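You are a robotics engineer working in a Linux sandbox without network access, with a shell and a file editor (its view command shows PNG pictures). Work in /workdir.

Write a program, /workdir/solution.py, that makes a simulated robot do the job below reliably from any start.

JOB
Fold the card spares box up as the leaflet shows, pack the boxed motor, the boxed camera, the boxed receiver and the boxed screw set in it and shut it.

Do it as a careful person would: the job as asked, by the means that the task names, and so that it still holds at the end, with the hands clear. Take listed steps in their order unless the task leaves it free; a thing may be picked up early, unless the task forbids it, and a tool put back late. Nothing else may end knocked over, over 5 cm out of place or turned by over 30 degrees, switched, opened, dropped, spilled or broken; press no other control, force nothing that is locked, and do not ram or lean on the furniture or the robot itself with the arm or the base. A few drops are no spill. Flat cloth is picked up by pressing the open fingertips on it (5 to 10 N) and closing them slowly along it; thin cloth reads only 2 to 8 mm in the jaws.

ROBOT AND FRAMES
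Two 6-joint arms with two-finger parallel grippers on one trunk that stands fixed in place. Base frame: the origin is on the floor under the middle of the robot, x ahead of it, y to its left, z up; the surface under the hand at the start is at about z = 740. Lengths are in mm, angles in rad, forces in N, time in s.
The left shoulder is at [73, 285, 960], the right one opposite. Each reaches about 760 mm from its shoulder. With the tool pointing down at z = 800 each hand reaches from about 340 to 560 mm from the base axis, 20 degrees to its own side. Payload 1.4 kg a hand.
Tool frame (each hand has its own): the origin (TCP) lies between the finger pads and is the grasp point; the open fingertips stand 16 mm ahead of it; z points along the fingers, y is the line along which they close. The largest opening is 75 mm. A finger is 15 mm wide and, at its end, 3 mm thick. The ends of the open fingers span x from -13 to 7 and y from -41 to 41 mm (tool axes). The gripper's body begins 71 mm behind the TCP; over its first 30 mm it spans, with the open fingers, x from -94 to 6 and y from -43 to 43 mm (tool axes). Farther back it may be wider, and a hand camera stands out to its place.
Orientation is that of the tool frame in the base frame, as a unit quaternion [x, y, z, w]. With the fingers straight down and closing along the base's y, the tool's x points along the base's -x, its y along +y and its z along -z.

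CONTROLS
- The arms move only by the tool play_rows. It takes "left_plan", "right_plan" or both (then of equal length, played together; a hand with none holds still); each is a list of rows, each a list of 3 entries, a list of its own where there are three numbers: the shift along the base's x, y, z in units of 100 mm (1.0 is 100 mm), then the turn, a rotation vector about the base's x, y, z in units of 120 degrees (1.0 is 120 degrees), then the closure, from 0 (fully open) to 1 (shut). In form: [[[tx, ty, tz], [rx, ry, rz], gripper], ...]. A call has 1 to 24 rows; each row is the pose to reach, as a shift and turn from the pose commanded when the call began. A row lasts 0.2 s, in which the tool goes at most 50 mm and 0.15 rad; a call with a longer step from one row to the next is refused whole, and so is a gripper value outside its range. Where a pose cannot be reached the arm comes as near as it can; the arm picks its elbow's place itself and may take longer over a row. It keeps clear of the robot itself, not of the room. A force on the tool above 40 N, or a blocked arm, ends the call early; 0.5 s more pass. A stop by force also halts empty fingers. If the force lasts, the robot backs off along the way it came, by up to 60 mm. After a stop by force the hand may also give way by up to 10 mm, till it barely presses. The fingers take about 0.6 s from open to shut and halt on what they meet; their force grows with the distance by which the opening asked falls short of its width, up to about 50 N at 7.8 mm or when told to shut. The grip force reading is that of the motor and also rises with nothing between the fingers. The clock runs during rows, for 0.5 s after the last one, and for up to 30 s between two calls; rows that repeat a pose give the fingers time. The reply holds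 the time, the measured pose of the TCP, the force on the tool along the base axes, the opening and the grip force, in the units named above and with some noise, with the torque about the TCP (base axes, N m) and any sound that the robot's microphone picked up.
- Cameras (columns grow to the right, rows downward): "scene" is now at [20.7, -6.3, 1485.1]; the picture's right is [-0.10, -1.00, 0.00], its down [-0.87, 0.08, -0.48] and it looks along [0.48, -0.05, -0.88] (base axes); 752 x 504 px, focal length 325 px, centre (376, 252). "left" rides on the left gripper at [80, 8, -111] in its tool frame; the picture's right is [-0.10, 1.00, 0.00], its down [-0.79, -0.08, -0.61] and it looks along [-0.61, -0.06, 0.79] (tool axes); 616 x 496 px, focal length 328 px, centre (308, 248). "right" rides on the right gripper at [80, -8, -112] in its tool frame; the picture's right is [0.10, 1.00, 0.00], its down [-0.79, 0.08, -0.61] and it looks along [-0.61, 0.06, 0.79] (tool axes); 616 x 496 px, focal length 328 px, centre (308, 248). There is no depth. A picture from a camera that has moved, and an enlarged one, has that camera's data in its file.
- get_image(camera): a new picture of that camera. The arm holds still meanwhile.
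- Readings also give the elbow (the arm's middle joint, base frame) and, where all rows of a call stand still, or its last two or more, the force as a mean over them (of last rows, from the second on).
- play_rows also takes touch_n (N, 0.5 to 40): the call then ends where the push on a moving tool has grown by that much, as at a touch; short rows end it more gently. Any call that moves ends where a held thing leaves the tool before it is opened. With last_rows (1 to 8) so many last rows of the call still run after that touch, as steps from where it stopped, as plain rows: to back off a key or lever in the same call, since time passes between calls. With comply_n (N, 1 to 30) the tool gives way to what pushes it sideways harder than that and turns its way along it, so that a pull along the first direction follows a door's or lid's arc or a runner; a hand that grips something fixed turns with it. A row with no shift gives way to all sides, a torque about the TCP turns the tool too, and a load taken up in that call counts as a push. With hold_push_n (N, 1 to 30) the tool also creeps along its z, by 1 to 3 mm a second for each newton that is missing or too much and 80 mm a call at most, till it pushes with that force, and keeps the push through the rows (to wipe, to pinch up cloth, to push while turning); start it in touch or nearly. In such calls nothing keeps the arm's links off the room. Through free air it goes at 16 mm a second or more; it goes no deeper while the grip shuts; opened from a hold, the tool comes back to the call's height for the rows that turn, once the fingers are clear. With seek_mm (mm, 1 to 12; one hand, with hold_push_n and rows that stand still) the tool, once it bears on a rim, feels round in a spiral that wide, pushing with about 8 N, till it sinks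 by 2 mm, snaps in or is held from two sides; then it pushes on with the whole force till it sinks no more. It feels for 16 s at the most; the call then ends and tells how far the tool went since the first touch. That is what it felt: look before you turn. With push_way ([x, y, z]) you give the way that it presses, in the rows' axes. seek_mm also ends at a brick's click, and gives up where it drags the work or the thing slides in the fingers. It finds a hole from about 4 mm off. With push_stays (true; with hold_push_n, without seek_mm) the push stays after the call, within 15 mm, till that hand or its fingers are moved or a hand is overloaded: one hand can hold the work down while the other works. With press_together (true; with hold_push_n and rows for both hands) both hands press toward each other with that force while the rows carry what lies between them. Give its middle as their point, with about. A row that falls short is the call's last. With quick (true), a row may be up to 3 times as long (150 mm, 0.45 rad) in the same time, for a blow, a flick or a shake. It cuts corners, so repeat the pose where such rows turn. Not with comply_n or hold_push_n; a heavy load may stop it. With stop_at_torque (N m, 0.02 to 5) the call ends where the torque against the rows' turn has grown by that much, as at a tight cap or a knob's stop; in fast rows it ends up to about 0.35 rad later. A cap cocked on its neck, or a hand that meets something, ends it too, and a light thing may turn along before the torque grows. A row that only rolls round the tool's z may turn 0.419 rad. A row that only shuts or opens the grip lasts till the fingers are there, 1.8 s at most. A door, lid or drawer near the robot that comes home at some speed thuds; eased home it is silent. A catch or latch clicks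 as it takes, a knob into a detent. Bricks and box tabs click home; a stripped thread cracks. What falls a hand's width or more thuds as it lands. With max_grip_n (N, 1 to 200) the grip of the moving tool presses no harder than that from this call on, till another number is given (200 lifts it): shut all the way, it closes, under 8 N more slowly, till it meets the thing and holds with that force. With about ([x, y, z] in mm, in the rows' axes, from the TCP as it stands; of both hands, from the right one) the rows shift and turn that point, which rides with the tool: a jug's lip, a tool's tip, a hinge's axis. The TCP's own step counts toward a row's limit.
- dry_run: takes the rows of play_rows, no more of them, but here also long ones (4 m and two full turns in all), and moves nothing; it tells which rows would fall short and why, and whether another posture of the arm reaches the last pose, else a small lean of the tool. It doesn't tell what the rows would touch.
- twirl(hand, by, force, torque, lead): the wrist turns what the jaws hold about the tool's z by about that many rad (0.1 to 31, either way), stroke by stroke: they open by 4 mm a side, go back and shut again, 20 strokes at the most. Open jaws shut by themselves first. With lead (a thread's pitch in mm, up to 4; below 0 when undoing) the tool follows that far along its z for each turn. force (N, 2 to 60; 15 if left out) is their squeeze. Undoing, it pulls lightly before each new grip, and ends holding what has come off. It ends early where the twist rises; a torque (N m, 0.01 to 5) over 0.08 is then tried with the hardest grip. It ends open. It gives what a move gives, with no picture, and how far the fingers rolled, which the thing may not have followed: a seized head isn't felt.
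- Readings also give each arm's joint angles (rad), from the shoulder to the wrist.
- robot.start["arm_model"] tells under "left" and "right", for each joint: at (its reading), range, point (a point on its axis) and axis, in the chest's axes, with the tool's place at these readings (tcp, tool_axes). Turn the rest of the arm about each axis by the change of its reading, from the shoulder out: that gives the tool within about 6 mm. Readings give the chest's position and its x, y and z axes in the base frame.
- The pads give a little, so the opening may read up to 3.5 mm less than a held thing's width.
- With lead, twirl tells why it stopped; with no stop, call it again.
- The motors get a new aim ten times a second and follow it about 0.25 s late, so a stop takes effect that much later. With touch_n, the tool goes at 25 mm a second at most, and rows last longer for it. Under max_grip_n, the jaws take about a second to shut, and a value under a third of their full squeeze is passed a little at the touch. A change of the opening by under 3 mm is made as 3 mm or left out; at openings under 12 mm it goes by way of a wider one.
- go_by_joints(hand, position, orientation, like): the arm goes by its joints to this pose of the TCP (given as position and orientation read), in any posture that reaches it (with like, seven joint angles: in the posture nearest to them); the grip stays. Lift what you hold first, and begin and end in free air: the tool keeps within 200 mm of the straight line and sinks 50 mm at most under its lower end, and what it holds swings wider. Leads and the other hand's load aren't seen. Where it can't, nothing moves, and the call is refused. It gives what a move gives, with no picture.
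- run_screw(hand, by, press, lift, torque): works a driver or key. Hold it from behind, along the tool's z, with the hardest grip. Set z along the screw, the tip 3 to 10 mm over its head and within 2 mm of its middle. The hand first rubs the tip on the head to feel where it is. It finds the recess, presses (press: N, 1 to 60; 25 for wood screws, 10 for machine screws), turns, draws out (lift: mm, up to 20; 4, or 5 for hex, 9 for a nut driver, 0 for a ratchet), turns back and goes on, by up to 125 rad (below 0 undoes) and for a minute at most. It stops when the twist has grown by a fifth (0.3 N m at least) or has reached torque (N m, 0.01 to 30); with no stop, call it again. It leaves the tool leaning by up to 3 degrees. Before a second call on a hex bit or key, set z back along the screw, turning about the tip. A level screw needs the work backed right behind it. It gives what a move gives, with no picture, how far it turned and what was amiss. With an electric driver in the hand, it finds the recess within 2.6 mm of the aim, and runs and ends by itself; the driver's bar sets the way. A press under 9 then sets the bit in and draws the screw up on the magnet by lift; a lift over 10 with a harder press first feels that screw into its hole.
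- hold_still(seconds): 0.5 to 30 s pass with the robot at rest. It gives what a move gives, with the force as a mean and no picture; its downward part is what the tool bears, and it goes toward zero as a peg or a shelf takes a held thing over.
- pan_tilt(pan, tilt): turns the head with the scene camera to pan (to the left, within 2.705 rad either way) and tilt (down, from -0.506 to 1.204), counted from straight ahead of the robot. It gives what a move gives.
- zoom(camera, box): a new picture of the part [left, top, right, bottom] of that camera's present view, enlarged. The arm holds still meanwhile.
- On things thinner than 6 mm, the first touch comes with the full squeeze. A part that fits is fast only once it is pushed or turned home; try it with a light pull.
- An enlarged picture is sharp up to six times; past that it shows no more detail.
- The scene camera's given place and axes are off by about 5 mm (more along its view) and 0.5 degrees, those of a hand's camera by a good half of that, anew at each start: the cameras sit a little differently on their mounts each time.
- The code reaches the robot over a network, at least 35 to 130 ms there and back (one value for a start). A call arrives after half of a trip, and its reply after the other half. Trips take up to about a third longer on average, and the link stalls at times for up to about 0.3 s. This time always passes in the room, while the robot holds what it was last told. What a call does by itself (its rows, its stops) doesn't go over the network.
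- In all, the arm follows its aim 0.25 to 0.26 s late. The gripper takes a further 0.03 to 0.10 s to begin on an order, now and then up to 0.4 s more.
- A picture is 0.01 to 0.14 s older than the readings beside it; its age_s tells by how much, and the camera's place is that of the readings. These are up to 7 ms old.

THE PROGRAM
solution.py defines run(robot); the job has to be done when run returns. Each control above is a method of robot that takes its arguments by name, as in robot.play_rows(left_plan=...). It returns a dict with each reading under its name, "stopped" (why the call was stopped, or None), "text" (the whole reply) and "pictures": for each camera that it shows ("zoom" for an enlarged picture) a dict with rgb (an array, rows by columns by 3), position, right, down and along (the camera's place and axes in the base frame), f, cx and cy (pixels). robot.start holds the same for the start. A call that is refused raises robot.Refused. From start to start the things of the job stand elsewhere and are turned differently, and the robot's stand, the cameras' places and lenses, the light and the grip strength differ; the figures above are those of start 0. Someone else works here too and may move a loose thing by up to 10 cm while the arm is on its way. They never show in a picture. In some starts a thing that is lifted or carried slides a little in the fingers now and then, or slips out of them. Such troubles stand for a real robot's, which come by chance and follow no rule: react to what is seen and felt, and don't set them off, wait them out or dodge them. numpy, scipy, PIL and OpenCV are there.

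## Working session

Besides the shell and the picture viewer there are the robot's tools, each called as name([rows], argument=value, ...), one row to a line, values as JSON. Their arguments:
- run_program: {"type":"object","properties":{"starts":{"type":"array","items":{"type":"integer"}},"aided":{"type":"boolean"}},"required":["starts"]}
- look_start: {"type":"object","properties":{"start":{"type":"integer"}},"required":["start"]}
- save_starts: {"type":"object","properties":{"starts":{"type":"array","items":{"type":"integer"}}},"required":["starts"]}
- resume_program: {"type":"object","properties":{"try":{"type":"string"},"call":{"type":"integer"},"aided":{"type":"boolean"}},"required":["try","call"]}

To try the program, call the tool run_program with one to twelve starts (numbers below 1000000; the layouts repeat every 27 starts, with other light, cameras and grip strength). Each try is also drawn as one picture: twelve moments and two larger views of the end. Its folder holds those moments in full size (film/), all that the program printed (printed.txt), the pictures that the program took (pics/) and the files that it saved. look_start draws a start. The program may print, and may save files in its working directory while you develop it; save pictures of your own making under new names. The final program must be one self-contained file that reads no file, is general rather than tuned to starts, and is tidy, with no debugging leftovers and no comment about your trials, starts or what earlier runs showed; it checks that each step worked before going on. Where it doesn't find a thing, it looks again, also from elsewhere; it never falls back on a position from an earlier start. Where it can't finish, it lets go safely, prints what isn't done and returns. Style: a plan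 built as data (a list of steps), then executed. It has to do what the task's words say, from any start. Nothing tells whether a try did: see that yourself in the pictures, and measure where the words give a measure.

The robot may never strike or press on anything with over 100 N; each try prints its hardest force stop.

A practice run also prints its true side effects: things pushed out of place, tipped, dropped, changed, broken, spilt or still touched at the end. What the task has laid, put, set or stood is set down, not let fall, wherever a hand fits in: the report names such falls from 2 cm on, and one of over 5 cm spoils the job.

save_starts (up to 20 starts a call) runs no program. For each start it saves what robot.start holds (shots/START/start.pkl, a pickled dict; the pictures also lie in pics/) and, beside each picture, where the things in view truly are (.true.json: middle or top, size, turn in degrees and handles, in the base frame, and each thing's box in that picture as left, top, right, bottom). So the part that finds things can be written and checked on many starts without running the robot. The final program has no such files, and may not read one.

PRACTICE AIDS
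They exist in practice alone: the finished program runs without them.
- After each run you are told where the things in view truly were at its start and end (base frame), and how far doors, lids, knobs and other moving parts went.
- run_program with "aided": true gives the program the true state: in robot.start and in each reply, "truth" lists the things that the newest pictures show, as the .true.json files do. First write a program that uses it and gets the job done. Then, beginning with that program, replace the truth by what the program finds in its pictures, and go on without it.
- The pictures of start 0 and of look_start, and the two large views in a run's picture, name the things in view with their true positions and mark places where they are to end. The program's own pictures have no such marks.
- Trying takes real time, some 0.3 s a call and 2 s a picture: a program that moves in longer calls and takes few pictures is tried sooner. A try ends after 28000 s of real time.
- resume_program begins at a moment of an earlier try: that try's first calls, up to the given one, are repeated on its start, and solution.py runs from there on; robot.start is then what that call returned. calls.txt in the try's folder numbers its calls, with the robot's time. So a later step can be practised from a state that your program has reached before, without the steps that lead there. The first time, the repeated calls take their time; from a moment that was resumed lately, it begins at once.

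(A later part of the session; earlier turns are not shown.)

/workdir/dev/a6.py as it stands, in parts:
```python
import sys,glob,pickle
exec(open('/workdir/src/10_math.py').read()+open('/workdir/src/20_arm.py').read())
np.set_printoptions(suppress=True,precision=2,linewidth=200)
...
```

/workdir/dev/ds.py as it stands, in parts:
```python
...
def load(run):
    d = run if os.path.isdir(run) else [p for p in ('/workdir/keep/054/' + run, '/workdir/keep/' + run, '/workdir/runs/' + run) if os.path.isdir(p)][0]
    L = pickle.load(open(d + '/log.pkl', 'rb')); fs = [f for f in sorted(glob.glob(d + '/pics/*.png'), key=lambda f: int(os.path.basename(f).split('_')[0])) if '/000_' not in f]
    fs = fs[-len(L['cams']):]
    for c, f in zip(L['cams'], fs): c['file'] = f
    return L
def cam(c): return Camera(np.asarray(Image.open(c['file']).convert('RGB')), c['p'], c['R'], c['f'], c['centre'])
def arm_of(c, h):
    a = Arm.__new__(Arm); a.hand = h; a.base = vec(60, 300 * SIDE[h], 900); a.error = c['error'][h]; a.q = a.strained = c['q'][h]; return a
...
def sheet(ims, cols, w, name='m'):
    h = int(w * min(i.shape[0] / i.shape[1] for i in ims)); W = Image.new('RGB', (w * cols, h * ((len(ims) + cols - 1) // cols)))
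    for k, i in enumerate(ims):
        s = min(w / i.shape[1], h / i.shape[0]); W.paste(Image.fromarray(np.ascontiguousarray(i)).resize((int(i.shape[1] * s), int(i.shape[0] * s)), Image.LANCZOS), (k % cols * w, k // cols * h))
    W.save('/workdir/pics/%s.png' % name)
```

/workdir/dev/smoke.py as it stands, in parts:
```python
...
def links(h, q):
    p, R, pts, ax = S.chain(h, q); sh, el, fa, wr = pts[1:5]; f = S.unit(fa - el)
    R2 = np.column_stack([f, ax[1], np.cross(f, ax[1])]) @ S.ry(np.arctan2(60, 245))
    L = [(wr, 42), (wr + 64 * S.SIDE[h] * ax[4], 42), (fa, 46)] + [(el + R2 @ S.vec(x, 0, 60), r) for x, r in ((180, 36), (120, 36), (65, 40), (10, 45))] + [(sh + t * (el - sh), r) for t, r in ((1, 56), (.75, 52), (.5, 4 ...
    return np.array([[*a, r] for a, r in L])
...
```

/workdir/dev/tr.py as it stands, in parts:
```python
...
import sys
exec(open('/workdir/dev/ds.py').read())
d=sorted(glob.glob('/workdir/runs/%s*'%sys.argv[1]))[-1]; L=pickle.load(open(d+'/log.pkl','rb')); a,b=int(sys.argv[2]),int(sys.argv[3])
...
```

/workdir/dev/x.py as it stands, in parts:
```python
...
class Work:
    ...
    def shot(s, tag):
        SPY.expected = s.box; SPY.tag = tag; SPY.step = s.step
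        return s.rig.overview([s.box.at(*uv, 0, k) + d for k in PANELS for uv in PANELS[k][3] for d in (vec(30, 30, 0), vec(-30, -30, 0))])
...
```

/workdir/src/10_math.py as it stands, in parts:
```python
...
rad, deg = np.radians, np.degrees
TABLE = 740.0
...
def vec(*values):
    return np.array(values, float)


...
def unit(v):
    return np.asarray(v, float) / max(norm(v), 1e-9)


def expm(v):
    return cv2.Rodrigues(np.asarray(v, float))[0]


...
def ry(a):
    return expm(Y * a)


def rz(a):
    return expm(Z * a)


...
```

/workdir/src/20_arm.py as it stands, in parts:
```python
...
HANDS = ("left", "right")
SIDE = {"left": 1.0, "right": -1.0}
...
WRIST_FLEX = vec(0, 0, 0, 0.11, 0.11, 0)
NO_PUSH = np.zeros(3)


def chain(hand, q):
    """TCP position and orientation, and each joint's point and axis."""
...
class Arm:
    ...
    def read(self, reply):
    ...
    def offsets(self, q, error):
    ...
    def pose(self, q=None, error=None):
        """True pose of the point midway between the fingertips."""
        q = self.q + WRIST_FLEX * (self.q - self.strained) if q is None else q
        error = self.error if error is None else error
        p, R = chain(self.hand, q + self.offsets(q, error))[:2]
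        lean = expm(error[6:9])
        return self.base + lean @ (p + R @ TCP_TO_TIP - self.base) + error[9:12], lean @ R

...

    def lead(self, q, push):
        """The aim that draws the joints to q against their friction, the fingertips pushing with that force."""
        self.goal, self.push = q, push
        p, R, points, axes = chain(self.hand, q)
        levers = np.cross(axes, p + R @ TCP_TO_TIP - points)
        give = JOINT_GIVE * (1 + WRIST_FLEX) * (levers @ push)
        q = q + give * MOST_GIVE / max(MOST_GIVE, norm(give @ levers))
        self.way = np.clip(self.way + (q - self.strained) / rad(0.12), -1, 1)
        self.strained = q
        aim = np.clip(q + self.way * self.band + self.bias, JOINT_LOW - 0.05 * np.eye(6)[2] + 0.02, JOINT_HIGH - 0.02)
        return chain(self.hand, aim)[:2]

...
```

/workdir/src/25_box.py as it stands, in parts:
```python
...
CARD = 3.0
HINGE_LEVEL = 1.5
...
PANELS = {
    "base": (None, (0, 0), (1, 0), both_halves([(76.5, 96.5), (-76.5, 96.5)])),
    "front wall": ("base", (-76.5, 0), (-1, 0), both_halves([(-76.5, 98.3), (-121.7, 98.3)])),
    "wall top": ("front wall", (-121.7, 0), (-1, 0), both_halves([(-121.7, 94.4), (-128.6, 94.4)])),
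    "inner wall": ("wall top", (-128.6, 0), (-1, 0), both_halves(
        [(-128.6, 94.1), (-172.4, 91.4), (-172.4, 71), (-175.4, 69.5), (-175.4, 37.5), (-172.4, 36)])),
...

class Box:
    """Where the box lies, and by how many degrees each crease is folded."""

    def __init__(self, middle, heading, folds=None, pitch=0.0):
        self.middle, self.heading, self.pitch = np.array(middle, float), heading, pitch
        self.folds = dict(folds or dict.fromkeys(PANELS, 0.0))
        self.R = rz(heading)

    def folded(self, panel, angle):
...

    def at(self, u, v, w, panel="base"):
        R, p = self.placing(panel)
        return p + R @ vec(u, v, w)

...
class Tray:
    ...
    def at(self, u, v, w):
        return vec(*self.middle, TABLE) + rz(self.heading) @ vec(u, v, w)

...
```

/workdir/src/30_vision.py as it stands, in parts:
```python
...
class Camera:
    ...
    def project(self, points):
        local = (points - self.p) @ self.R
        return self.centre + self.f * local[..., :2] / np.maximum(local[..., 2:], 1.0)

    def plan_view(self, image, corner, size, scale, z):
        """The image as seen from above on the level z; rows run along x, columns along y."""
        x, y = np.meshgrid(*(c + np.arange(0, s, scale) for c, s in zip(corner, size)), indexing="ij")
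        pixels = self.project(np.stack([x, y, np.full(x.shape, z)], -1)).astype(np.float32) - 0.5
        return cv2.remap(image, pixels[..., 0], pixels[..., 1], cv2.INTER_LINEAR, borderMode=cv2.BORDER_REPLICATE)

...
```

View /workdir/pics/m.png

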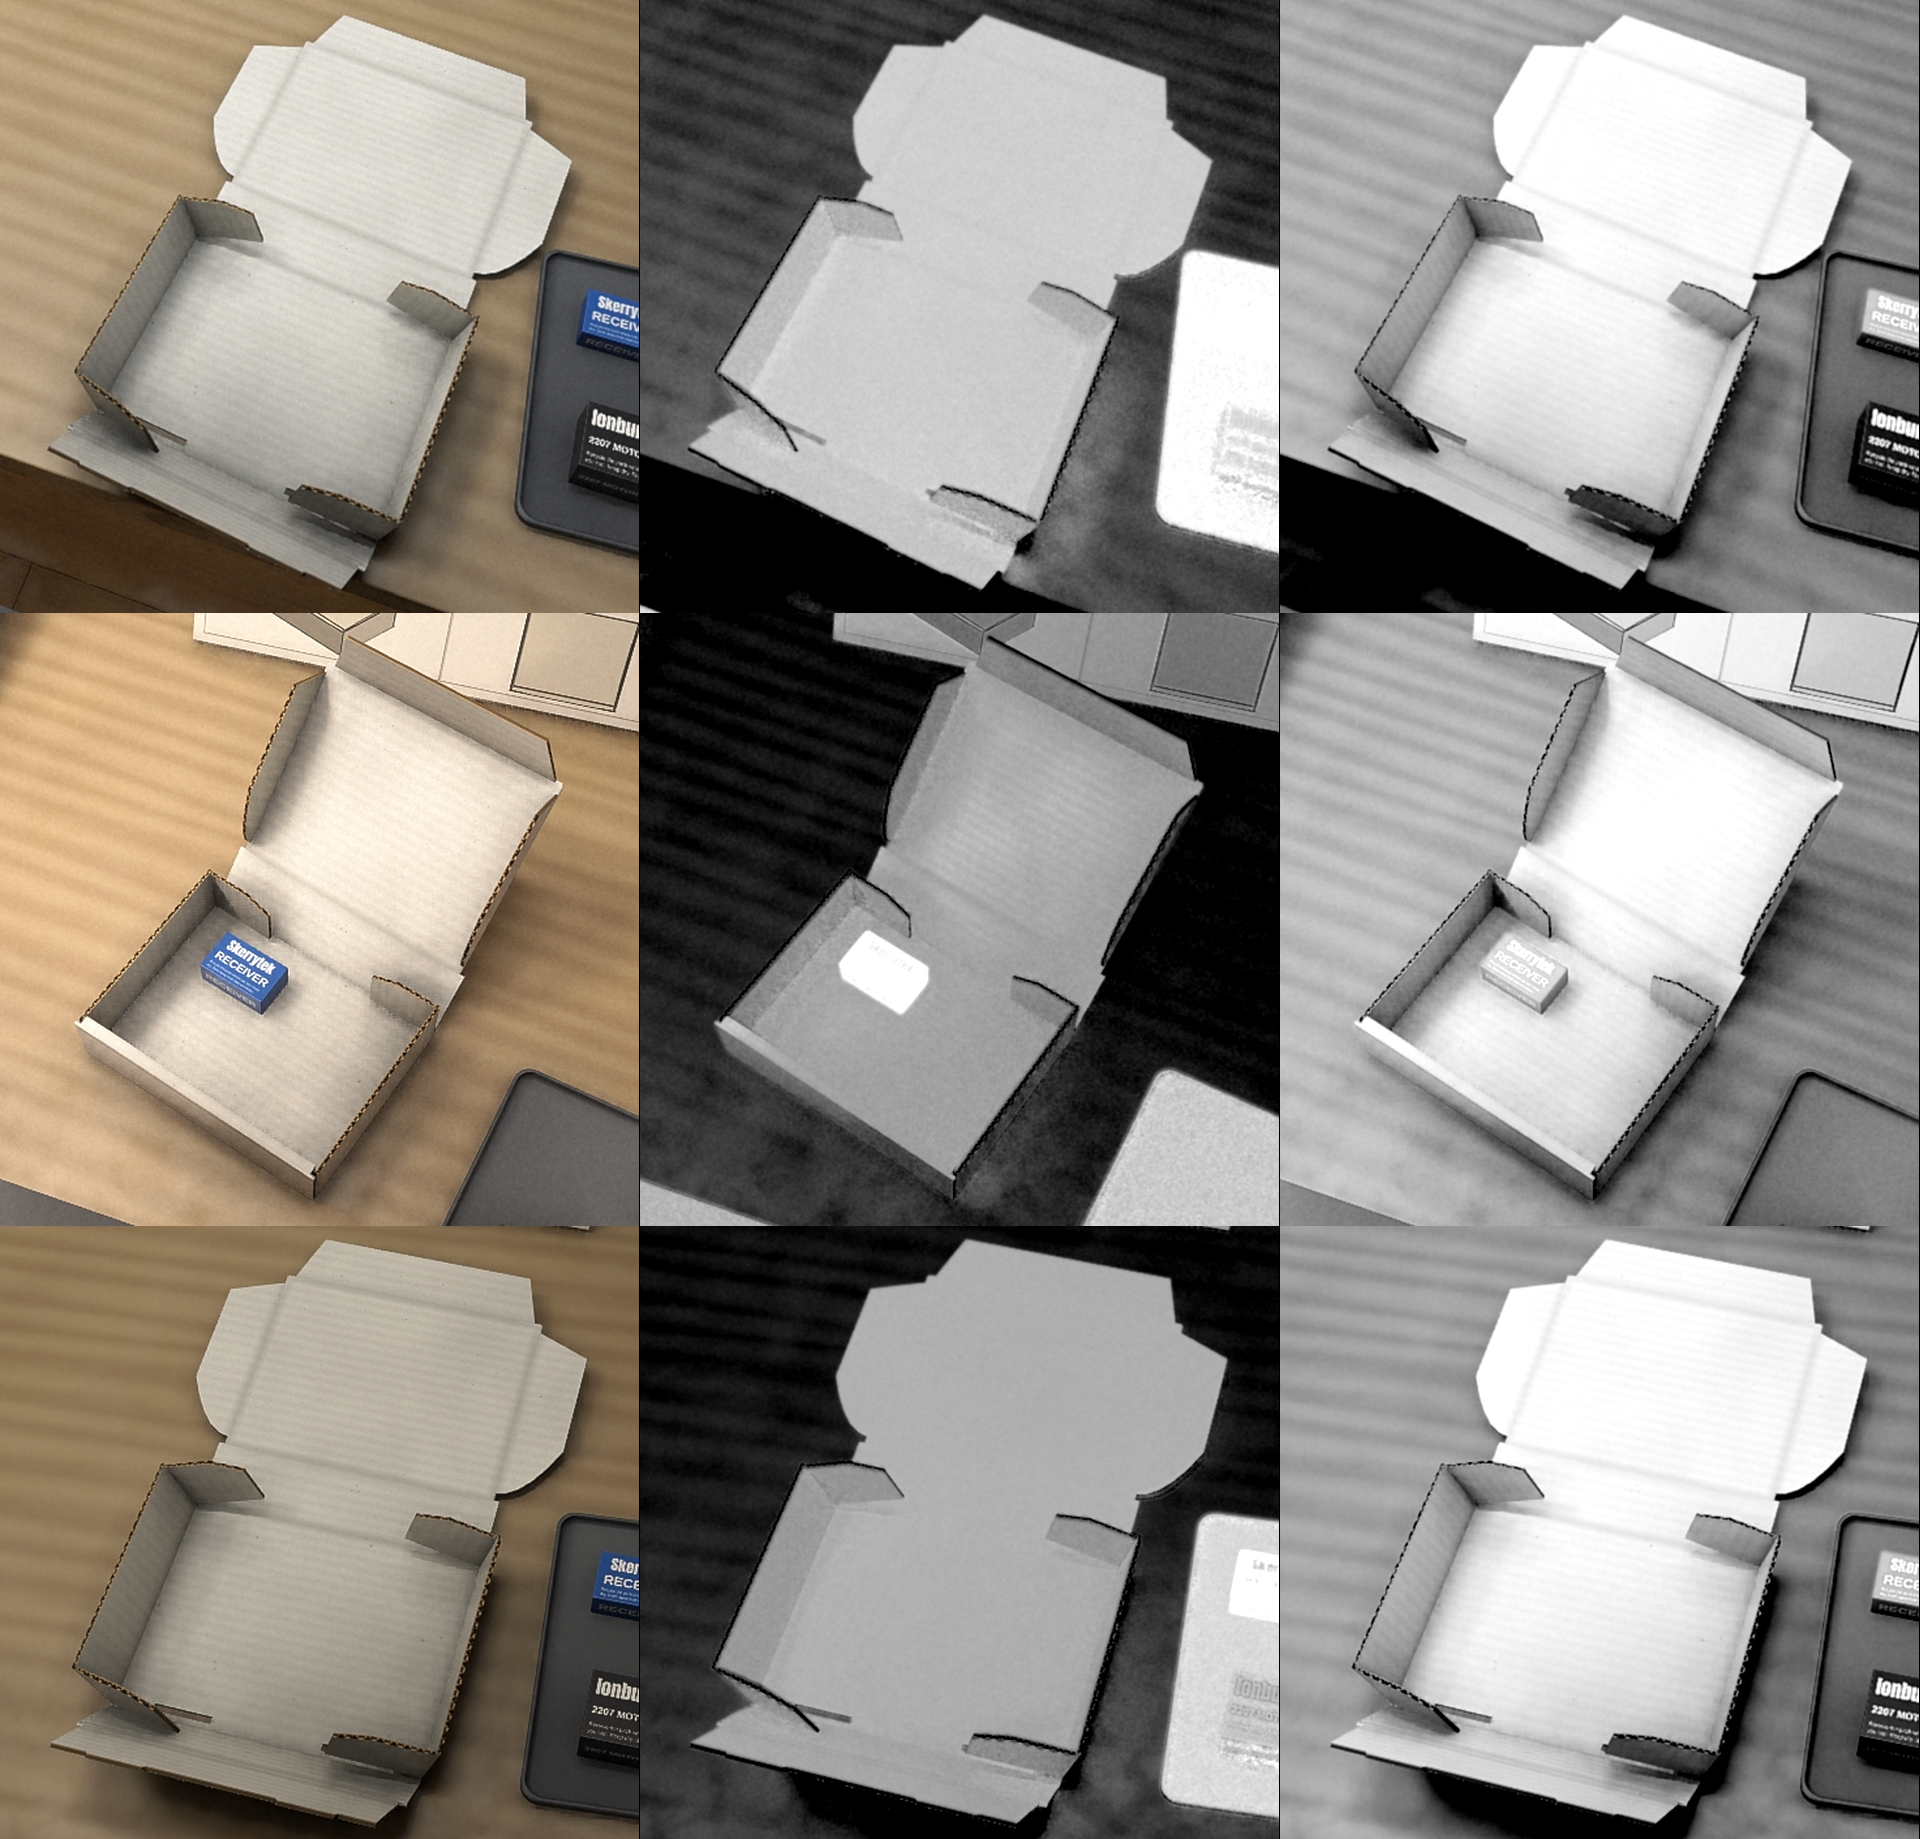

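```bash
cd /workdir && cat dev/off.py && python3 - <<'E'
import re
p='src/25_box.py'; s=open(p).read()
old=s[s.index('class Box:'):s.index('    def at(self, u, v, w, panel="base"):')]
new='''FLAPS = [panel for panel in PANELS if panel != "base"]


class Box:
    """Where the box lies, and by how many degrees each crease is folded."""

    def __init__(self, middle, heading, folds=None, pitch=0.0):
        self.middle, self.heading, self.pitch = np.array(middle, float), heading, pitch
        self.folds = dict(folds or dict.fromkeys(FLAPS, 0.0))
        self.R = rz(heading)
        base, foot = self.R @ ry(-rad(pitch)), vec(-78, 0, 0)
        self.placings = {"base": (base, vec(*middle, TABLE) + (self.R - base) @ foot)}

    @classmethod
    def of(cls, numbers):
        return cls(numbers[:2], rad(numbers[2]), dict(zip(FLAPS, numbers[4:])), numbers[3])

    def numbers(self):
        return vec(*self.middle, deg(self.heading), self.pitch, *(self.folds[panel] for panel in FLAPS))

    def folded(self, panel, angle):
        return Box(self.middle, self.heading, {**self.folds, panel: angle}, self.pitch)

    def moved(self, middle, heading):
        return Box(middle, heading, self.folds, self.pitch)

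    def pitched(self, angle):
        """The box tipped forward over the foot of its front wall."""
        return Box(self.middle, self.heading, self.folds, angle)

    def placing(self, panel):
        """Turn and shift that take a panel's flat coordinates to where it is."""
        if panel not in self.placings:
            parent, crease, (du, dv), _ = PANELS[panel]
            R, p = self.placing(parent)
            turned = R @ expm(vec(dv, -du, 0) * rad(self.folds[panel]))
            self.placings[panel] = turned, p + (R - turned) @ vec(*crease, HINGE_LEVEL)
        return self.placings[panel]

'''
s=s.replace(old,new); open(p,'w').write(s)
E
cat > src/35_track.py <<'E'


# ---------------------------------------------------------------- seeing the folded box

def card_mesh():
    """The panels' corners with their owners, and faces as (owner, corners, outward normal, is a cut edge)."""
    corners, owners, faces = [], [], []
    for owner, (panel, (_, _, _, outline)) in enumerate(PANELS.items()):
        count, ring = len(outline), len(corners) + np.arange(len(outline))
        creases = [PANELS[flap][1:3] for flap in FLAPS if panel in (flap, PANELS[flap][0])]
        for i, (a, b) in enumerate(zip(np.array(outline), np.roll(outline, -1, 0))):
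            cut = all(np.abs((np.array([a, b]) - middle) @ out).max() > 2 for middle, out in creases)
            pair = ring[[i, (i + 1) % count]]
            faces.append((owner, np.r_[pair, pair[::-1] + count], unit([b[1] - a[1], a[0] - b[0], 0]), cut))
        faces += [(owner, ring, -Z, False), (owner, ring + count, Z, False)]
        corners += [(u, v, w) for w in (0, CARD) for u, v in outline]
        owners += [owner] * 2 * count
    return np.array(corners), np.array(owners), faces


CORNERS, CORNER_OWNER, FACES = card_mesh()
FACE_OWNER, FACE_CORNER, FACE_NORMAL, FACE_CUT = (
    np.array(column) for column in zip(*[(owner, ring[0], normal, cut) for owner, ring, normal, cut in FACES]))
FIRST_CORNER = np.searchsorted(CORNER_OWNER, np.arange(len(PANELS)))


def box_corners(box):
    """All corners where they are, and each panel's turn and shift."""
    R, p = (np.array(column) for column in zip(*map(box.placing, PANELS)))
    return np.einsum("nij,nj->ni", R[CORNER_OWNER], CORNERS) + p[CORNER_OWNER], R, p


def painting_order(eye, points, pixels, R, p):
    """Each panel's place in an order in which none is painted before one that it hides."""
    normals = R[:, :, 2] * np.sign(np.sum((eye - p) * R[:, :, 2], 1))[:, None]
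    over = points @ normals.T - np.sum((p + HINGE_LEVEL * R[:, :, 2]) * normals, 1)
    low, high = np.minimum.reduceat(pixels, FIRST_CORNER), np.maximum.reduceat(pixels, FIRST_CORNER)
    overlap = np.all((low[:, None] < high[None]) & (low[None] < high[:, None]), 2)
    hides = overlap & (np.maximum.reduceat(over, FIRST_CORNER) > 2) & (np.minimum.reduceat(over, FIRST_CORNER).T < -2)
    waiting, order = hides.sum(1), np.zeros(len(p), int)
    for place in range(len(p)):
        panel = waiting.argmin()
        order[panel], waiting[panel] = place, 99
        waiting -= hides[:, panel]
    return order


LOOKS = dict(table=(0, -0.55), cut=(-0.15, -1.0), up=(0.3, 0), inside=(0.27, -0.45), outside=(0.15, -0.6))
GAIN = vec(1.0, 0.3)


class View:
    """A scene picture, laid out on the table's level, in two tones: how little it is like wood, and how bright."""

    def __init__(self, camera, points, margin, hidden=()):
        self.eye, self.corner = camera.p, np.zeros(2)
        spots = self.spots(points)
        self.corner = np.floor(spots.min(0) - margin)
        self.size = (8 * np.ceil((np.ptp(spots, axis=0) + 2 * margin) / 8)).astype(int)
        level = np.log(camera.rgb.astype(np.float32) + 8)
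        tones = np.dstack([level[..., 2] - level[..., 0], level[..., 2]]) * GAIN.astype(np.float32)
        self.tones = camera.plan_view(tones, self.corner, self.size, 1.0, TABLE)
        inside = np.pad(np.ones(np.subtract(tones.shape[:2], 2), np.float32), 1)
        self.free = camera.plan_view(inside, self.corner, self.size, 1.0, TABLE)
        for shape in hidden:
            cv2.fillConvexPoly(self.free, cv2.convexHull(self.pixels(shape)), 0.0, shift=4)
        self.levels = {}

    def spots(self, points):
        """Where the camera sees points against the table."""
        depth = np.maximum(self.eye[2] - points[:, 2:], 50.0)
        return self.eye[:2] + (points[:, :2] - self.eye[:2]) * (self.eye[2] - TABLE) / depth - self.corner

    def pixels(self, points):
        return np.ascontiguousarray(np.round(16 * self.spots(points)[:, ::-1]), np.int32)

    def paint(self, box):
        points, R, p = box_corners(box)
        pixels = self.pixels(points)
        normals = np.einsum("nij,nj->ni", R[FACE_OWNER], FACE_NORMAL)
        facing = np.flatnonzero(np.sum((self.eye - points[FACE_CORNER]) * normals, 1) > 0)
        upright = np.where(FACE_NORMAL[:, 2:] > 0, LOOKS["inside"], LOOKS["outside"])
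        tones = np.where(FACE_CUT[:, None], LOOKS["cut"], upright + (LOOKS["up"] - upright) * normals[:, 2:])
        tones = ((tones - LOOKS["table"]) * GAIN * 200 + 128).tolist()
        image = np.full((*self.size, 2), 128, np.uint8)
        order = painting_order(self.eye, points, pixels, R, p)
        for face in facing[np.argsort(order[FACE_OWNER[facing]], kind="stable")]:
            cv2.fillPoly(image, [pixels[FACES[face][1]]], tones[face], shift=4)
        return image

    @staticmethod
    def detail(image, scale):
        """What is left of an image between grains of this size and five times that."""
        while scale > 1:
            image, scale = cv2.resize(image, None, fx=0.5, fy=0.5, interpolation=cv2.INTER_LINEAR), scale // 2
        image = image.astype(np.float32)
        return image - cv2.GaussianBlur(image, (9, 9), 2.0)

    def seen(self, scale):
        if scale not in self.levels:
            free = cv2.erode(self.free[scale // 2::scale, scale // 2::scale], np.ones((5, 5)))
            self.levels[scale] = np.clip(200 * self.detail(self.tones, scale), -45, 45), np.dstack([free, free])
        return self.levels[scale]

    def misfit(self, box, scale):
        seen, free = self.seen(scale)
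        return ((self.detail(self.paint(box), scale) - seen) * free).ravel()
E
cat > dev/v.py <<'E'
exec(open('/workdir/dev/ds.py').read())
import time
RUNS = sorted(glob.glob('/workdir/keep/05[5789]/*') + glob.glob('/workdir/keep/06*/*'))
def looks(runs=RUNS, every=False):
    out = []
    for d in runs:
        L = load(d)
        for c in L['cams']:
            if 'truth' in c or (every and c['kind'] == 'scene' and c['tag'] not in ('peek', 'tray', 'inside', 'end') and c.get('expected')):
                c['run'] = d.split('/')[-1].replace('_start', '/'); out.append(c)
    return out
def B(t): return Box(t[0], t[1], t[2], t[3])
def show(a, lo=-45, hi=45): return np.repeat((np.clip((a[::-1, ::-1] - lo) / (hi - lo), 0, 1) * 255).astype(np.uint8)[..., None], 3, 2)
E
python3 - <<'E'
exec(open('/workdir/dev/v.py').read())
cs=looks(['/workdir/keep/058/058_start29']); ims=[]
for i in (8,24,29):
    c=cs[i]; b=B(c['truth']); v=View(cam(c),box_corners(b)[0],35)
    t=time.time()
    for _ in range(50): v.misfit(Box.of(b.numbers()),2)
    print((time.time()-t)/50, v.size)
    s=v.seen(2)[0]; p=v.detail(v.paint(b),2)
    ims+=[show(s[...,0]),show(p[...,0]),show((p-s)[...,0]),show(s[...,1]),show(p[...,1]),show((p-s)[...,1])]
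ims=[cv2.resize(i,(330,480)) for i in ims]; sheet(ims,6,330)
E
```

```text
"""offline helpers"""
import glob, numpy as np
np.set_printoptions(suppress=True, precision=1, linewidth=200)
src=''.join(open(f).read() for f in sorted(glob.glob('/workdir/src/*.py')))
def dbg(*a): pass
exec(src)
def sl(h,tip,R):
    q=inverse(h,tip-R@TCP_TO_TIP,R); m=np.minimum(q-JOINT_LOW,JOINT_HIGH-q); return deg(m.min()), int(m.argmin())
import sys as _s, types as _t
_m=_t.ModuleType('solution'); _m.__dict__.update(globals()); _s.modules['solution']=_m; S=_m
_src=open('/workdir/dev/smoke.py').read(); exec(_src[_src.index('def spheres'):_src.index('def real')])
def ik(h,pose):
    p=pose[0]-pose[1]@TCP_TO_TIP; q=inverse(h,p,pose[1]); s=deg(slack(q))
    return q,(s if norm(chain(h,q)[0]-p)<1 else -10-norm(chain(h,q)[0]-p)/3)
def margins(poses):
    """poses: {hand: pose} -> (slack deg, hands mm, plate mm, table mm)"""
    B={};s=99;pl=99;tb=99
    for h,p in poses.items():
        q,m=ik(h,p); s=min(s,m); c=B[h]=spheres(h,q,p[2] if len(p)>2 else 0)
        pl=min(pl,(np.hypot(np.maximum(c[:,0]-147,0),np.maximum(c[:,2]-893,0))-c[:,3]).min()); tb=min(tb,(c[30:,2]-c[30:,3]).min()-740)
    d=199
    if len(B)==2:
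        a,b=B['left'],B['right']; d=(np.linalg.norm(a[:,None,:3]-b[None,:,:3],axis=2)-a[:,None,3]-b[None,:,3]).min()
    return np.array([s,d,pl,tb])
def worst(L): return np.min([margins(p) for p in L],0)
def merit(m): return min(m[0],(m[1]-15)*.7,m[2]*.8,m[3])
0.0022779655456542968 [520 360]
0.0021998119354248048 [536 360]
0.0015158414840698241 [272 296]
```

View /workdir/pics/m.png

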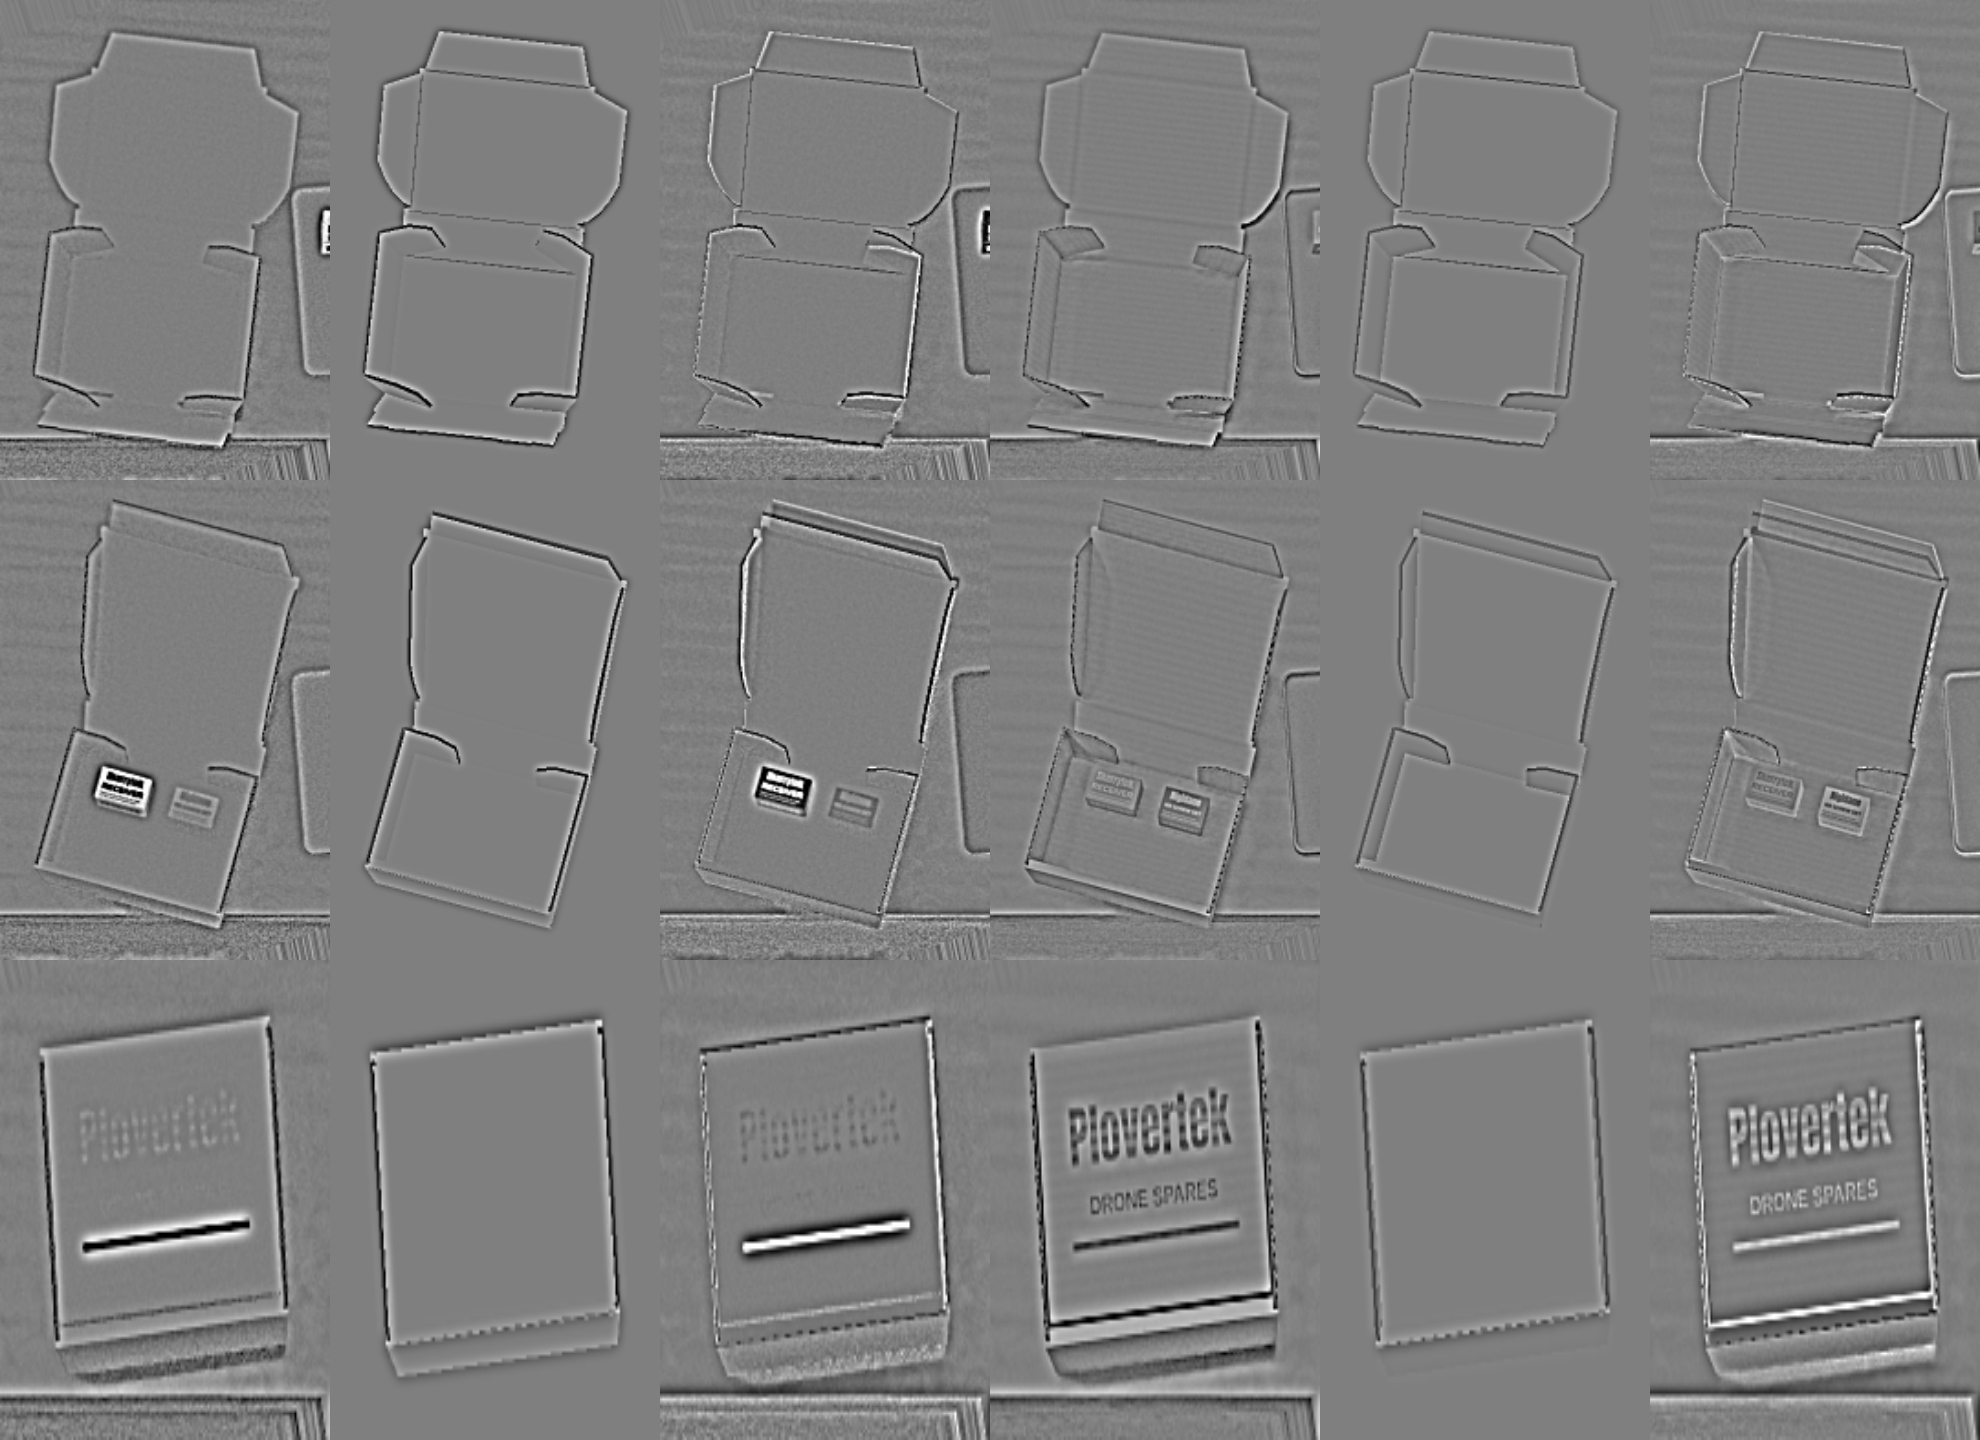

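```bash
cd /workdir && python3 - <<'E'
p='src/35_track.py'; s=open(p).read()
old=s[s.index('        upright = np.where(FACE_NORMAL'):s.index('        image = np.full((*self.size')]
new='''        inner = np.sum((self.eye - p) * R[:, :, 2], 1, keepdims=True) > 0
        upright = np.where(inner, LOOKS["inside"], LOOKS["outside"])
        tones = upright + (LOOKS["up"] - upright) * np.maximum(np.where(inner, 1, -1) * R[:, 2:, 2], -0.2)
        tones[:, 1] -= UNDER_LID * inner[:, 0] * np.interp(box.folds["back wall"] + box.folds["lid"], (85, 120), (0, 1.2))
        tones = ((np.where(FACE_CUT[:, None], LOOKS["cut"], tones[FACE_OWNER]) - LOOKS["table"]) * GAIN * 200 + 128).tolist()
'''
s=s.replace(old,new)
s=s.replace('GAIN = vec(1.0, 0.3)','GAIN = vec(1.0, 0.3)\nUNDER_LID = np.array([panel not in ("front wall", "wall top") for panel in PANELS])')
s+='''

# Per number of a box: the step that moves an edge by about a millimetre, and how far it is usually off.
STEP = vec(1, 1, 0.3, 0.5, *({"back wall": 0.5, "lid": 0.6, "front wall": 0.9}.get(panel, 1.5) for panel in FLAPS))
DOUBT = vec(8, 8, 3, 3, *({"back wall": 3, "lid": 2, "wall top": 3, "inner wall": 3}.get(panel, 5) for panel in FLAPS))
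NOISE = {2: 1500.0, 4: 800.0, 8: 400.0}


class Fit:
    """The search for the box that, painted, looks most like a view."""

    def __init__(self, view, expected, held):
        self.view, self.mean, self.x = view, expected.numbers(), expected.numbers()
        self.free = np.flatnonzero(held | (np.arange(len(STEP)) != 3))

    def cost(self, x, scale):
        misfit = self.view.misfit(Box.of(x), scale)
        return misfit @ misfit / NOISE[scale] + 2 * np.log1p(((x - self.mean) / DOUBT) ** 2).sum()

    def choose(self, candidates, scale):
        self.x = min([self.x, *candidates], key=lambda x: self.cost(x, scale))

    def shift(self, turns, reach, scale):
        """Try the box, turned by so many degrees, at all places within reach."""
        seen, free = self.view.seen(scale)
        count, candidates = reach // scale, []
        padded = np.pad(seen * free, ((count, count), (count, count), (0, 0)))
        for turn in turns:
            x = self.x + turn * np.eye(len(STEP))[2]
            match = cv2.matchTemplate(padded, self.view.detail(self.view.paint(Box.of(x)), scale), cv2.TM_CCORR)
            x[:2] += (np.array(np.unravel_index(match.argmax(), match.shape)) - count) * scale
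            candidates.append(x)
        self.choose(candidates, scale)

    def swing(self, panel, angles, scale):
        """Try a panel at these angles."""
        which = np.arange(len(STEP)) == 4 + FLAPS.index(panel)
        self.choose([np.where(which, angle, self.x) for angle in angles], scale)

    def refine(self, scale, rounds):
        probes = np.diag(STEP * scale * 0.4)[self.free]
        for _ in range(rounds):
            slopes = np.array([self.view.misfit(Box.of(self.x + d), scale) - self.view.misfit(Box.of(self.x - d), scale)
                               for d in probes]) / 2
            pull = 2 * probes / (DOUBT ** 2 + (self.x - self.mean) ** 2)
            curvature = slopes @ slopes.T / NOISE[scale] + pull @ probes.T
            slope = slopes @ self.view.misfit(Box.of(self.x), scale) / NOISE[scale] + pull @ (self.x - self.mean)
            step = -np.linalg.solve(curvature, slope) @ probes
            self.choose([self.x + share * step for share in (0.5, 1, 2, 4)], scale)

    def solve(self):
        self.shift((-8, -4, 0, 4, 8), 32, 4)
        self.refine(8, 1)
        self.refine(4, 2)
        for panel in FLAPS:
            self.swing(panel, np.arange(-15, 125, 6), 4)
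        self.refine(4, 1)
        self.refine(2, 3)
        return Box.of(self.x)
'''
open(p,'w').write(s)
p='src/20_arm.py'; s=open(p).read()
s=s.replace('''    def lead(self, q, push):''','''    def hulls(self):
        """Clouds of points whose hulls cover the hand and the links."""
        tip, R = self.pose()
        _, _, points, axes = chain(self.hand, self.q + self.offsets(self.q, self.error))
        points = self.base + (points - self.base) @ expm(self.error[6:9]).T + self.error[9:12]
        shoulder, elbow, forearm, wrist = points[1:5]
        jaws = [(x, y * min(46, self.width / 2 + 4 + 0.26 * z), -z) for z, flare in ((0, 7), (54, 58), (72, 95), (112, 95))
                for x in (-flare, 8) for y in (-1, 1)]
        bulge = 62 * unit(np.cross(forearm - elbow, axes[1]))
        rods = [(tip + R @ vec(-44, 0, -100), wrist, 42), (tip + R @ vec(0, 0, -133), tip + R @ vec(85, 0, -131), 22),
                (wrist, wrist + 64 * SIDE[self.hand] * axes[4], 44), (wrist, forearm, 48), (forearm, elbow + bulge, 46),
                (elbow, shoulder, 58)]
        return [tip + np.array(jaws) @ R.T] + [np.r_[a + radius * BALL, b + radius * BALL] for a, b, radius in rods]

    def lead(self, q, push):''')
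s=s.replace('NO_PUSH = np.zeros(3)\n','NO_PUSH = np.zeros(3)\nBALL = np.array([unit(np.subtract(corner, 1)) for corner in np.ndindex(3, 3, 3)])\n')
open(p,'w').write(s)
E
cat >> dev/v.py <<'E'
def hulls(c):
    H = []
    for h in HANDS:
        a = arm_of(c, h); a.width = c['width'][h]; H += a.hulls()
    return H
AB = ['x', 'y', 'hd', 'pitch'] + [{'inner wall': 'in', 'wall top': 'top', 'front wall': 'F', 'back wall': 'B', 'left side': 'L', 'right side': 'R', 'lid': 'lid', 'tuck': 'tk'}.get(k) or ''.join(w[0] for w in k.split()) for k in FLAPS]
def view_of(c, b=None): return View(cam(c), box_corners(b or B(c['expected']))[0], 45, hulls(c))
def overlay(c, *boxes):
    k = cam(c); im = cv2.resize(k.rgb, None, fx=2, fy=2, interpolation=cv2.INTER_CUBIC); allp = []
    for b, col in zip(boxes, ((255, 0, 0), (0, 160, 255), (0, 255, 0))):
        px = 2 * k.project(box_corners(b)[0]) - .5; allp.append(px)
        for o, ring, n, cut in FACES:
            if n[2] > .5: cv2.polylines(im, [np.round(16 * px[ring]).astype(np.int32)], True, col, 1, cv2.LINE_AA, 4)
    allp = np.concatenate(allp); m = (allp.min(0) + allp.max(0)) / 2; r = np.ptp(allp, axis=0).max() / 2 + 30
    return cv2.warpAffine(im, np.array([[1, 0, r - m[0]], [0, 1, r - m[1]]]), (int(2 * r), int(2 * r)))
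def truth_of(c):
    t = B(c['truth']).numbers(); ok = np.array([1, 1, 1, 1] + [k in c['truth'][4] for k in FLAPS], bool); return t, ok
E
cat > dev/v1.py <<'E'
exec(open('/workdir/dev/v.py').read())
import multiprocessing, sys
cv2.setNumThreads(1)
def chain_run(d):
    """as the program would: the expectation is the last estimate plus what the step changed"""
    out = []; est = tr = None
    for c in looks([d]):
        e = B(c['expected']).numbers()
        if est is not None: e = np.where((np.abs(e - tr) < 1e-6) & (np.arange(len(e)) > 3), est, e)
        t = time.time(); f = Fit(view_of(c, Box.of(e)), Box.of(e), c['tag'] == 'held'); est = f.solve().numbers(); tr, ok = truth_of(c)
        out.append(dict(c=c, e=e, est=est, tr=tr, ok=ok, t=time.time() - t, q=getattr(f, 'quality', 0)))
    return out
if __name__ == '__main__':
    runs = [r for r in RUNS if len(sys.argv) < 2 or any(a in r for a in sys.argv[1:])]
    R = sum(multiprocessing.Pool(2).map(chain_run, runs, 1), []); pickle.dump(R, open('/tmp/v1.pkl', 'wb'))
    E = np.array([np.where(r['ok'], r['est'] - r['tr'], np.nan) for r in R])
    print(len(R), 'looks', '%.1f s' % np.mean([r['t'] for r in R]))
    print(' '.join('%s %.1f/%.1f/%.1f' % (a, np.nanmedian(e), np.nanpercentile(np.abs(e), 68), np.nanpercentile(np.abs(e), 95)) for a, e in zip(AB, E.T)))
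    lim = np.array([3, 3, 1.5, 3] + [14 if k in ('wall top', 'inner wall') else 8 for k in FLAPS]); n = 0
    for i, (r, e) in enumerate(zip(R, E)):
        bad = np.flatnonzero(np.abs(np.nan_to_num(e)) > lim)
        if len(bad):
            n += 1
            if n < int(os.environ.get('N', 45)): print(i, r['c']['run'], r['c']['n'], r['c']['step'][:20], r['c']['tag'][0], ' '.join('%s %.0f>%.0f(%.0f)' % (AB[j], r['e'][j], r['est'][j], r['tr'][j]) for j in bad)[:130])
    print('bad', n)
E
export OMP_NUM_THREADS=1 OPENBLAS_NUM_THREADS=1; time python3 dev/v1.py 058_start29 055_start10 2>&1 | tail -60
```

```text
68 looks 1.4 s
x -0.3/2.3/76.1 y -0.1/1.2/19.8 hd -0.0/0.4/6.3 pitch 0.0/0.0/0.8 F -0.6/3.4/18.8 top -1.8/51.7/79.6 in -2.7/9.7/25.3 B -0.1/2.4/33.0 lid 17.0/32.1/38.8 tk 19.6/27.0/32.6 L 0.1/0.9/3.1 lfe -2.3/3.1/8.1 lbe 0.3/1.7/89.2 lw -0.7/2.5/16.7 R -0.3/1.4/18.2 rfe -3.2/4.1/6.3 rbe 0.2/2.1/105.0 rw -7.3/17.6/21.6
0 055/10 42  l rfe 0>9(-0)
9 055/10 244 raise the front wall l F 45>27(49) top 20>27(1) in 20>16(1)
10 055/10 259 set the sides uprigh l F 27>30(47) top 27>19(1) in 16>16(1)
16 055/10 375 fold the tuck in 0 h x 325>343(336) hd 59>59(57) R 89>99(90)
17 055/10 399 fold the tuck in 0 l top 93>96(81)
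18 055/10 410 fold the right wing  h top 96>96(81)
19 055/10 437 fold the right wing  l top 96>96(81)
20 055/10 448 fold the left wing i h x 350>343(347) top 96>41(81)
21 055/10 475 fold the left wing i l top 41>7(81)
22 055/10 487 stand the lid up aga h top 7>7(81)
23 055/10 509 stand the lid up aga l x 340>353(343) y 160>163(166) F 87>77(89) top 7>45(81) lbe 91>-2(91)
24 055/10 526 pack the boxed recei l x 343>351(343) F 77>76(89) top 45>37(81) lbe -2>-2(91)
25 055/10 544 pack the boxed screw l top 37>34(81)
26 055/10 562 pack the boxed motor l top 34>28(81)
27 055/10 580 pack the boxed camer l top 28>20(81)
28 055/10 593 shut the lid 0 h top 20>18(80)
29 055/10 608 shut the lid 0 h x 376>394(318) y 170>175(148) hd 6>15(27) top 18>17(79) in 100>43(100) lid 58>59(19) lw 87>97(89) R 89>105(90)
30 055/10 642 low l x 318>309(301) y 148>145(141) top 17>17(80) B 90>92(51) lid 90>85(54) tk 58>52(33) lw 97>97(88)
31 055/10 653 shut the lid 1 h x 365>369(358) F 75>74(90) top 17>17(79) in 80>81(101) B 92>92(50) lid 85>85(53) R 105>104(90) rbe 93>-16(88)
32 055/10 666 shut the lid 1 h x 358>391(310) y 175>191(163) hd 9>17(26) top 17>17(79) B 90>99(65) tk 69>68(33) L 94>106(90) lw 97>104(88) R 104>105(90)
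33 055/10 700 low l x 310>331(255) y 163>195(144) hd 26>26(52) top 17>17(79) B 90>69(51) lid 90>90(55) tk 68>70(41) L 106>105(90) lw 104>63(88) rbe -1
34 055/10 711 shut the lid 2 h x 365>379(356) y 175>168(176) F 117>122(90) top 17>17(78) in 57>58(102) B 69>70(50) lid 90>86(54) R 106>116(90) rbe -16>-15(90) rw
35 055/10 724 shut the lid 2 h x 356>389(303) y 176>186(161) hd 10>3(29) top 17>17(78) B 90>90(64) tk 68>69(41) lw 71>71(88) R 116>117(90) rw 69>70(87)
36 055/10 758 low l x 303>330(250) y 161>150(139) B 90>90(50) lid 90>93(55) tk 69>69(55) lfe 79>80(90) lw 71>73(87) rbe -4>-3(90) rw 70>63(86)
45 058/29 221 raise the front wall l F 45>26(51) top 20>20(1) in 20>27(1)
46 058/29 235 set the sides uprigh l F 26>30(49) top 20>20(1) in 27>99(1)
50 058/29 317 raise the back wall  h top 90>92(78) lfe 86>81(90)
53 058/29 374 fold the tuck in 0 l top 92>93(78) lfe 86>81(90)
54 058/29 385 fold the right wing  h top 93>92(78) lfe 81>81(90)
55 058/29 412 fold the right wing  l top 92>93(78)
56 058/29 423 fold the left wing i h top 93>9(78)
57 058/29 450 fold the left wing i l top 9>6(78)
58 058/29 462 stand the lid up aga h top 6>7(78)
59 058/29 484 stand the lid up aga l x 355>370(359) F 89>76(90) top 7>-2(78) in 93>121(101) lbe 91>0(92)
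60 058/29 501 pack the boxed recei l x 359>369(359) F 76>76(90) top -2>-3(78) in 121>121(101) lbe 0>3(92)
61 058/29 519 pack the boxed screw l x 359>369(359) F 76>76(90) top -3>-4(78) in 121>121(101) lbe 3>3(92)
62 058/29 537 pack the boxed motor l x 359>369(359) F 76>76(90) top -4>-3(78) in 121>122(101) lbe 3>2(92)
63 058/29 555 pack the boxed camer l x 359>369(359) F 76>76(90) top -3>-2(78) in 122>122(101) lbe 2>7(92)
64 058/29 568 shut the lid 0 h x 365>390(379) F 76>74(90) top -2>2(77) B 47>50(41) lbe 7>8(92) rbe 6>5(89)
65 058/29 581 shut the lid 0 h top 2>0(76) in 116>126(102) lbe 8>8(92)
66 058/29 615 low l in 126>79(102) tk 90>98(86) lbe 8>81(89)
67 058/29 628 press the front wall l tk 98>110(84)
bad 42
real	0m52.599s
user	1m30.190s
sys	0m0.714s
```

```bash
cd /workdir && cat > dev/v2.py <<'E'
"""show results of v1: indices"""
exec(open('/workdir/dev/v.py').read())
import sys
R = pickle.load(open('/tmp/v1.pkl', 'rb')); ims = []
for i in map(int, sys.argv[1:]):
    r = R[i]; t = np.where(r['ok'], r['tr'], r['est']); ims.append(overlay(r['c'], Box.of(r['est']), *([Box.of(t)] if os.environ.get('T', '1') == '1' else [])))
    print(i, ' '.join('%s %.0f%s' % (a, e, '(%.0f)' % u if o and abs(e - u) > 2 else '') for a, e, u, o in zip(AB, r['est'], r['tr'], r['ok'])))
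sheet(ims, min(3, len(ims)) if len(ims) != 4 else 2, 660 if len(ims) != 4 else 800)
E
python3 dev/v2.py 59 45 29 16
```

```text
59 x 370(359) y 104(107) hd -15 pitch 0 F 76(90) top -2(78) in 121(101) B 43 lid 8 tk 58 L 90 lfe 86(90) lbe 0(92) lw 91(89) R 87 rfe 87(90) rbe 3 rw 85
45 x 385 y 107 hd -7 pitch 0 F 26(51) top 20(1) in 27(1) B 6 lid -1 tk -2 L 74 lfe 73 lbe 84 lw -3(0) R 75 rfe 83 rbe 89 rw 0
29 x 394(318) y 175(148) hd 15(27) pitch -1 F 78 top 17(79) in 43(100) B 93(90) lid 59(19) tk 58(56) L 91 lfe 84 lbe 93 lw 97(89) R 105(90) rfe 83(90) rbe 93 rw 82(87)
16 x 343(336) y 176 hd 59 pitch 1 F 87(90) top 93(82) in 91(99) B 40 lid 4 tk -5 L 87(90) lfe 88(90) lbe 94(91) lw -7 R 99(90) rfe 86(90) rbe 92(90) rw 34
```

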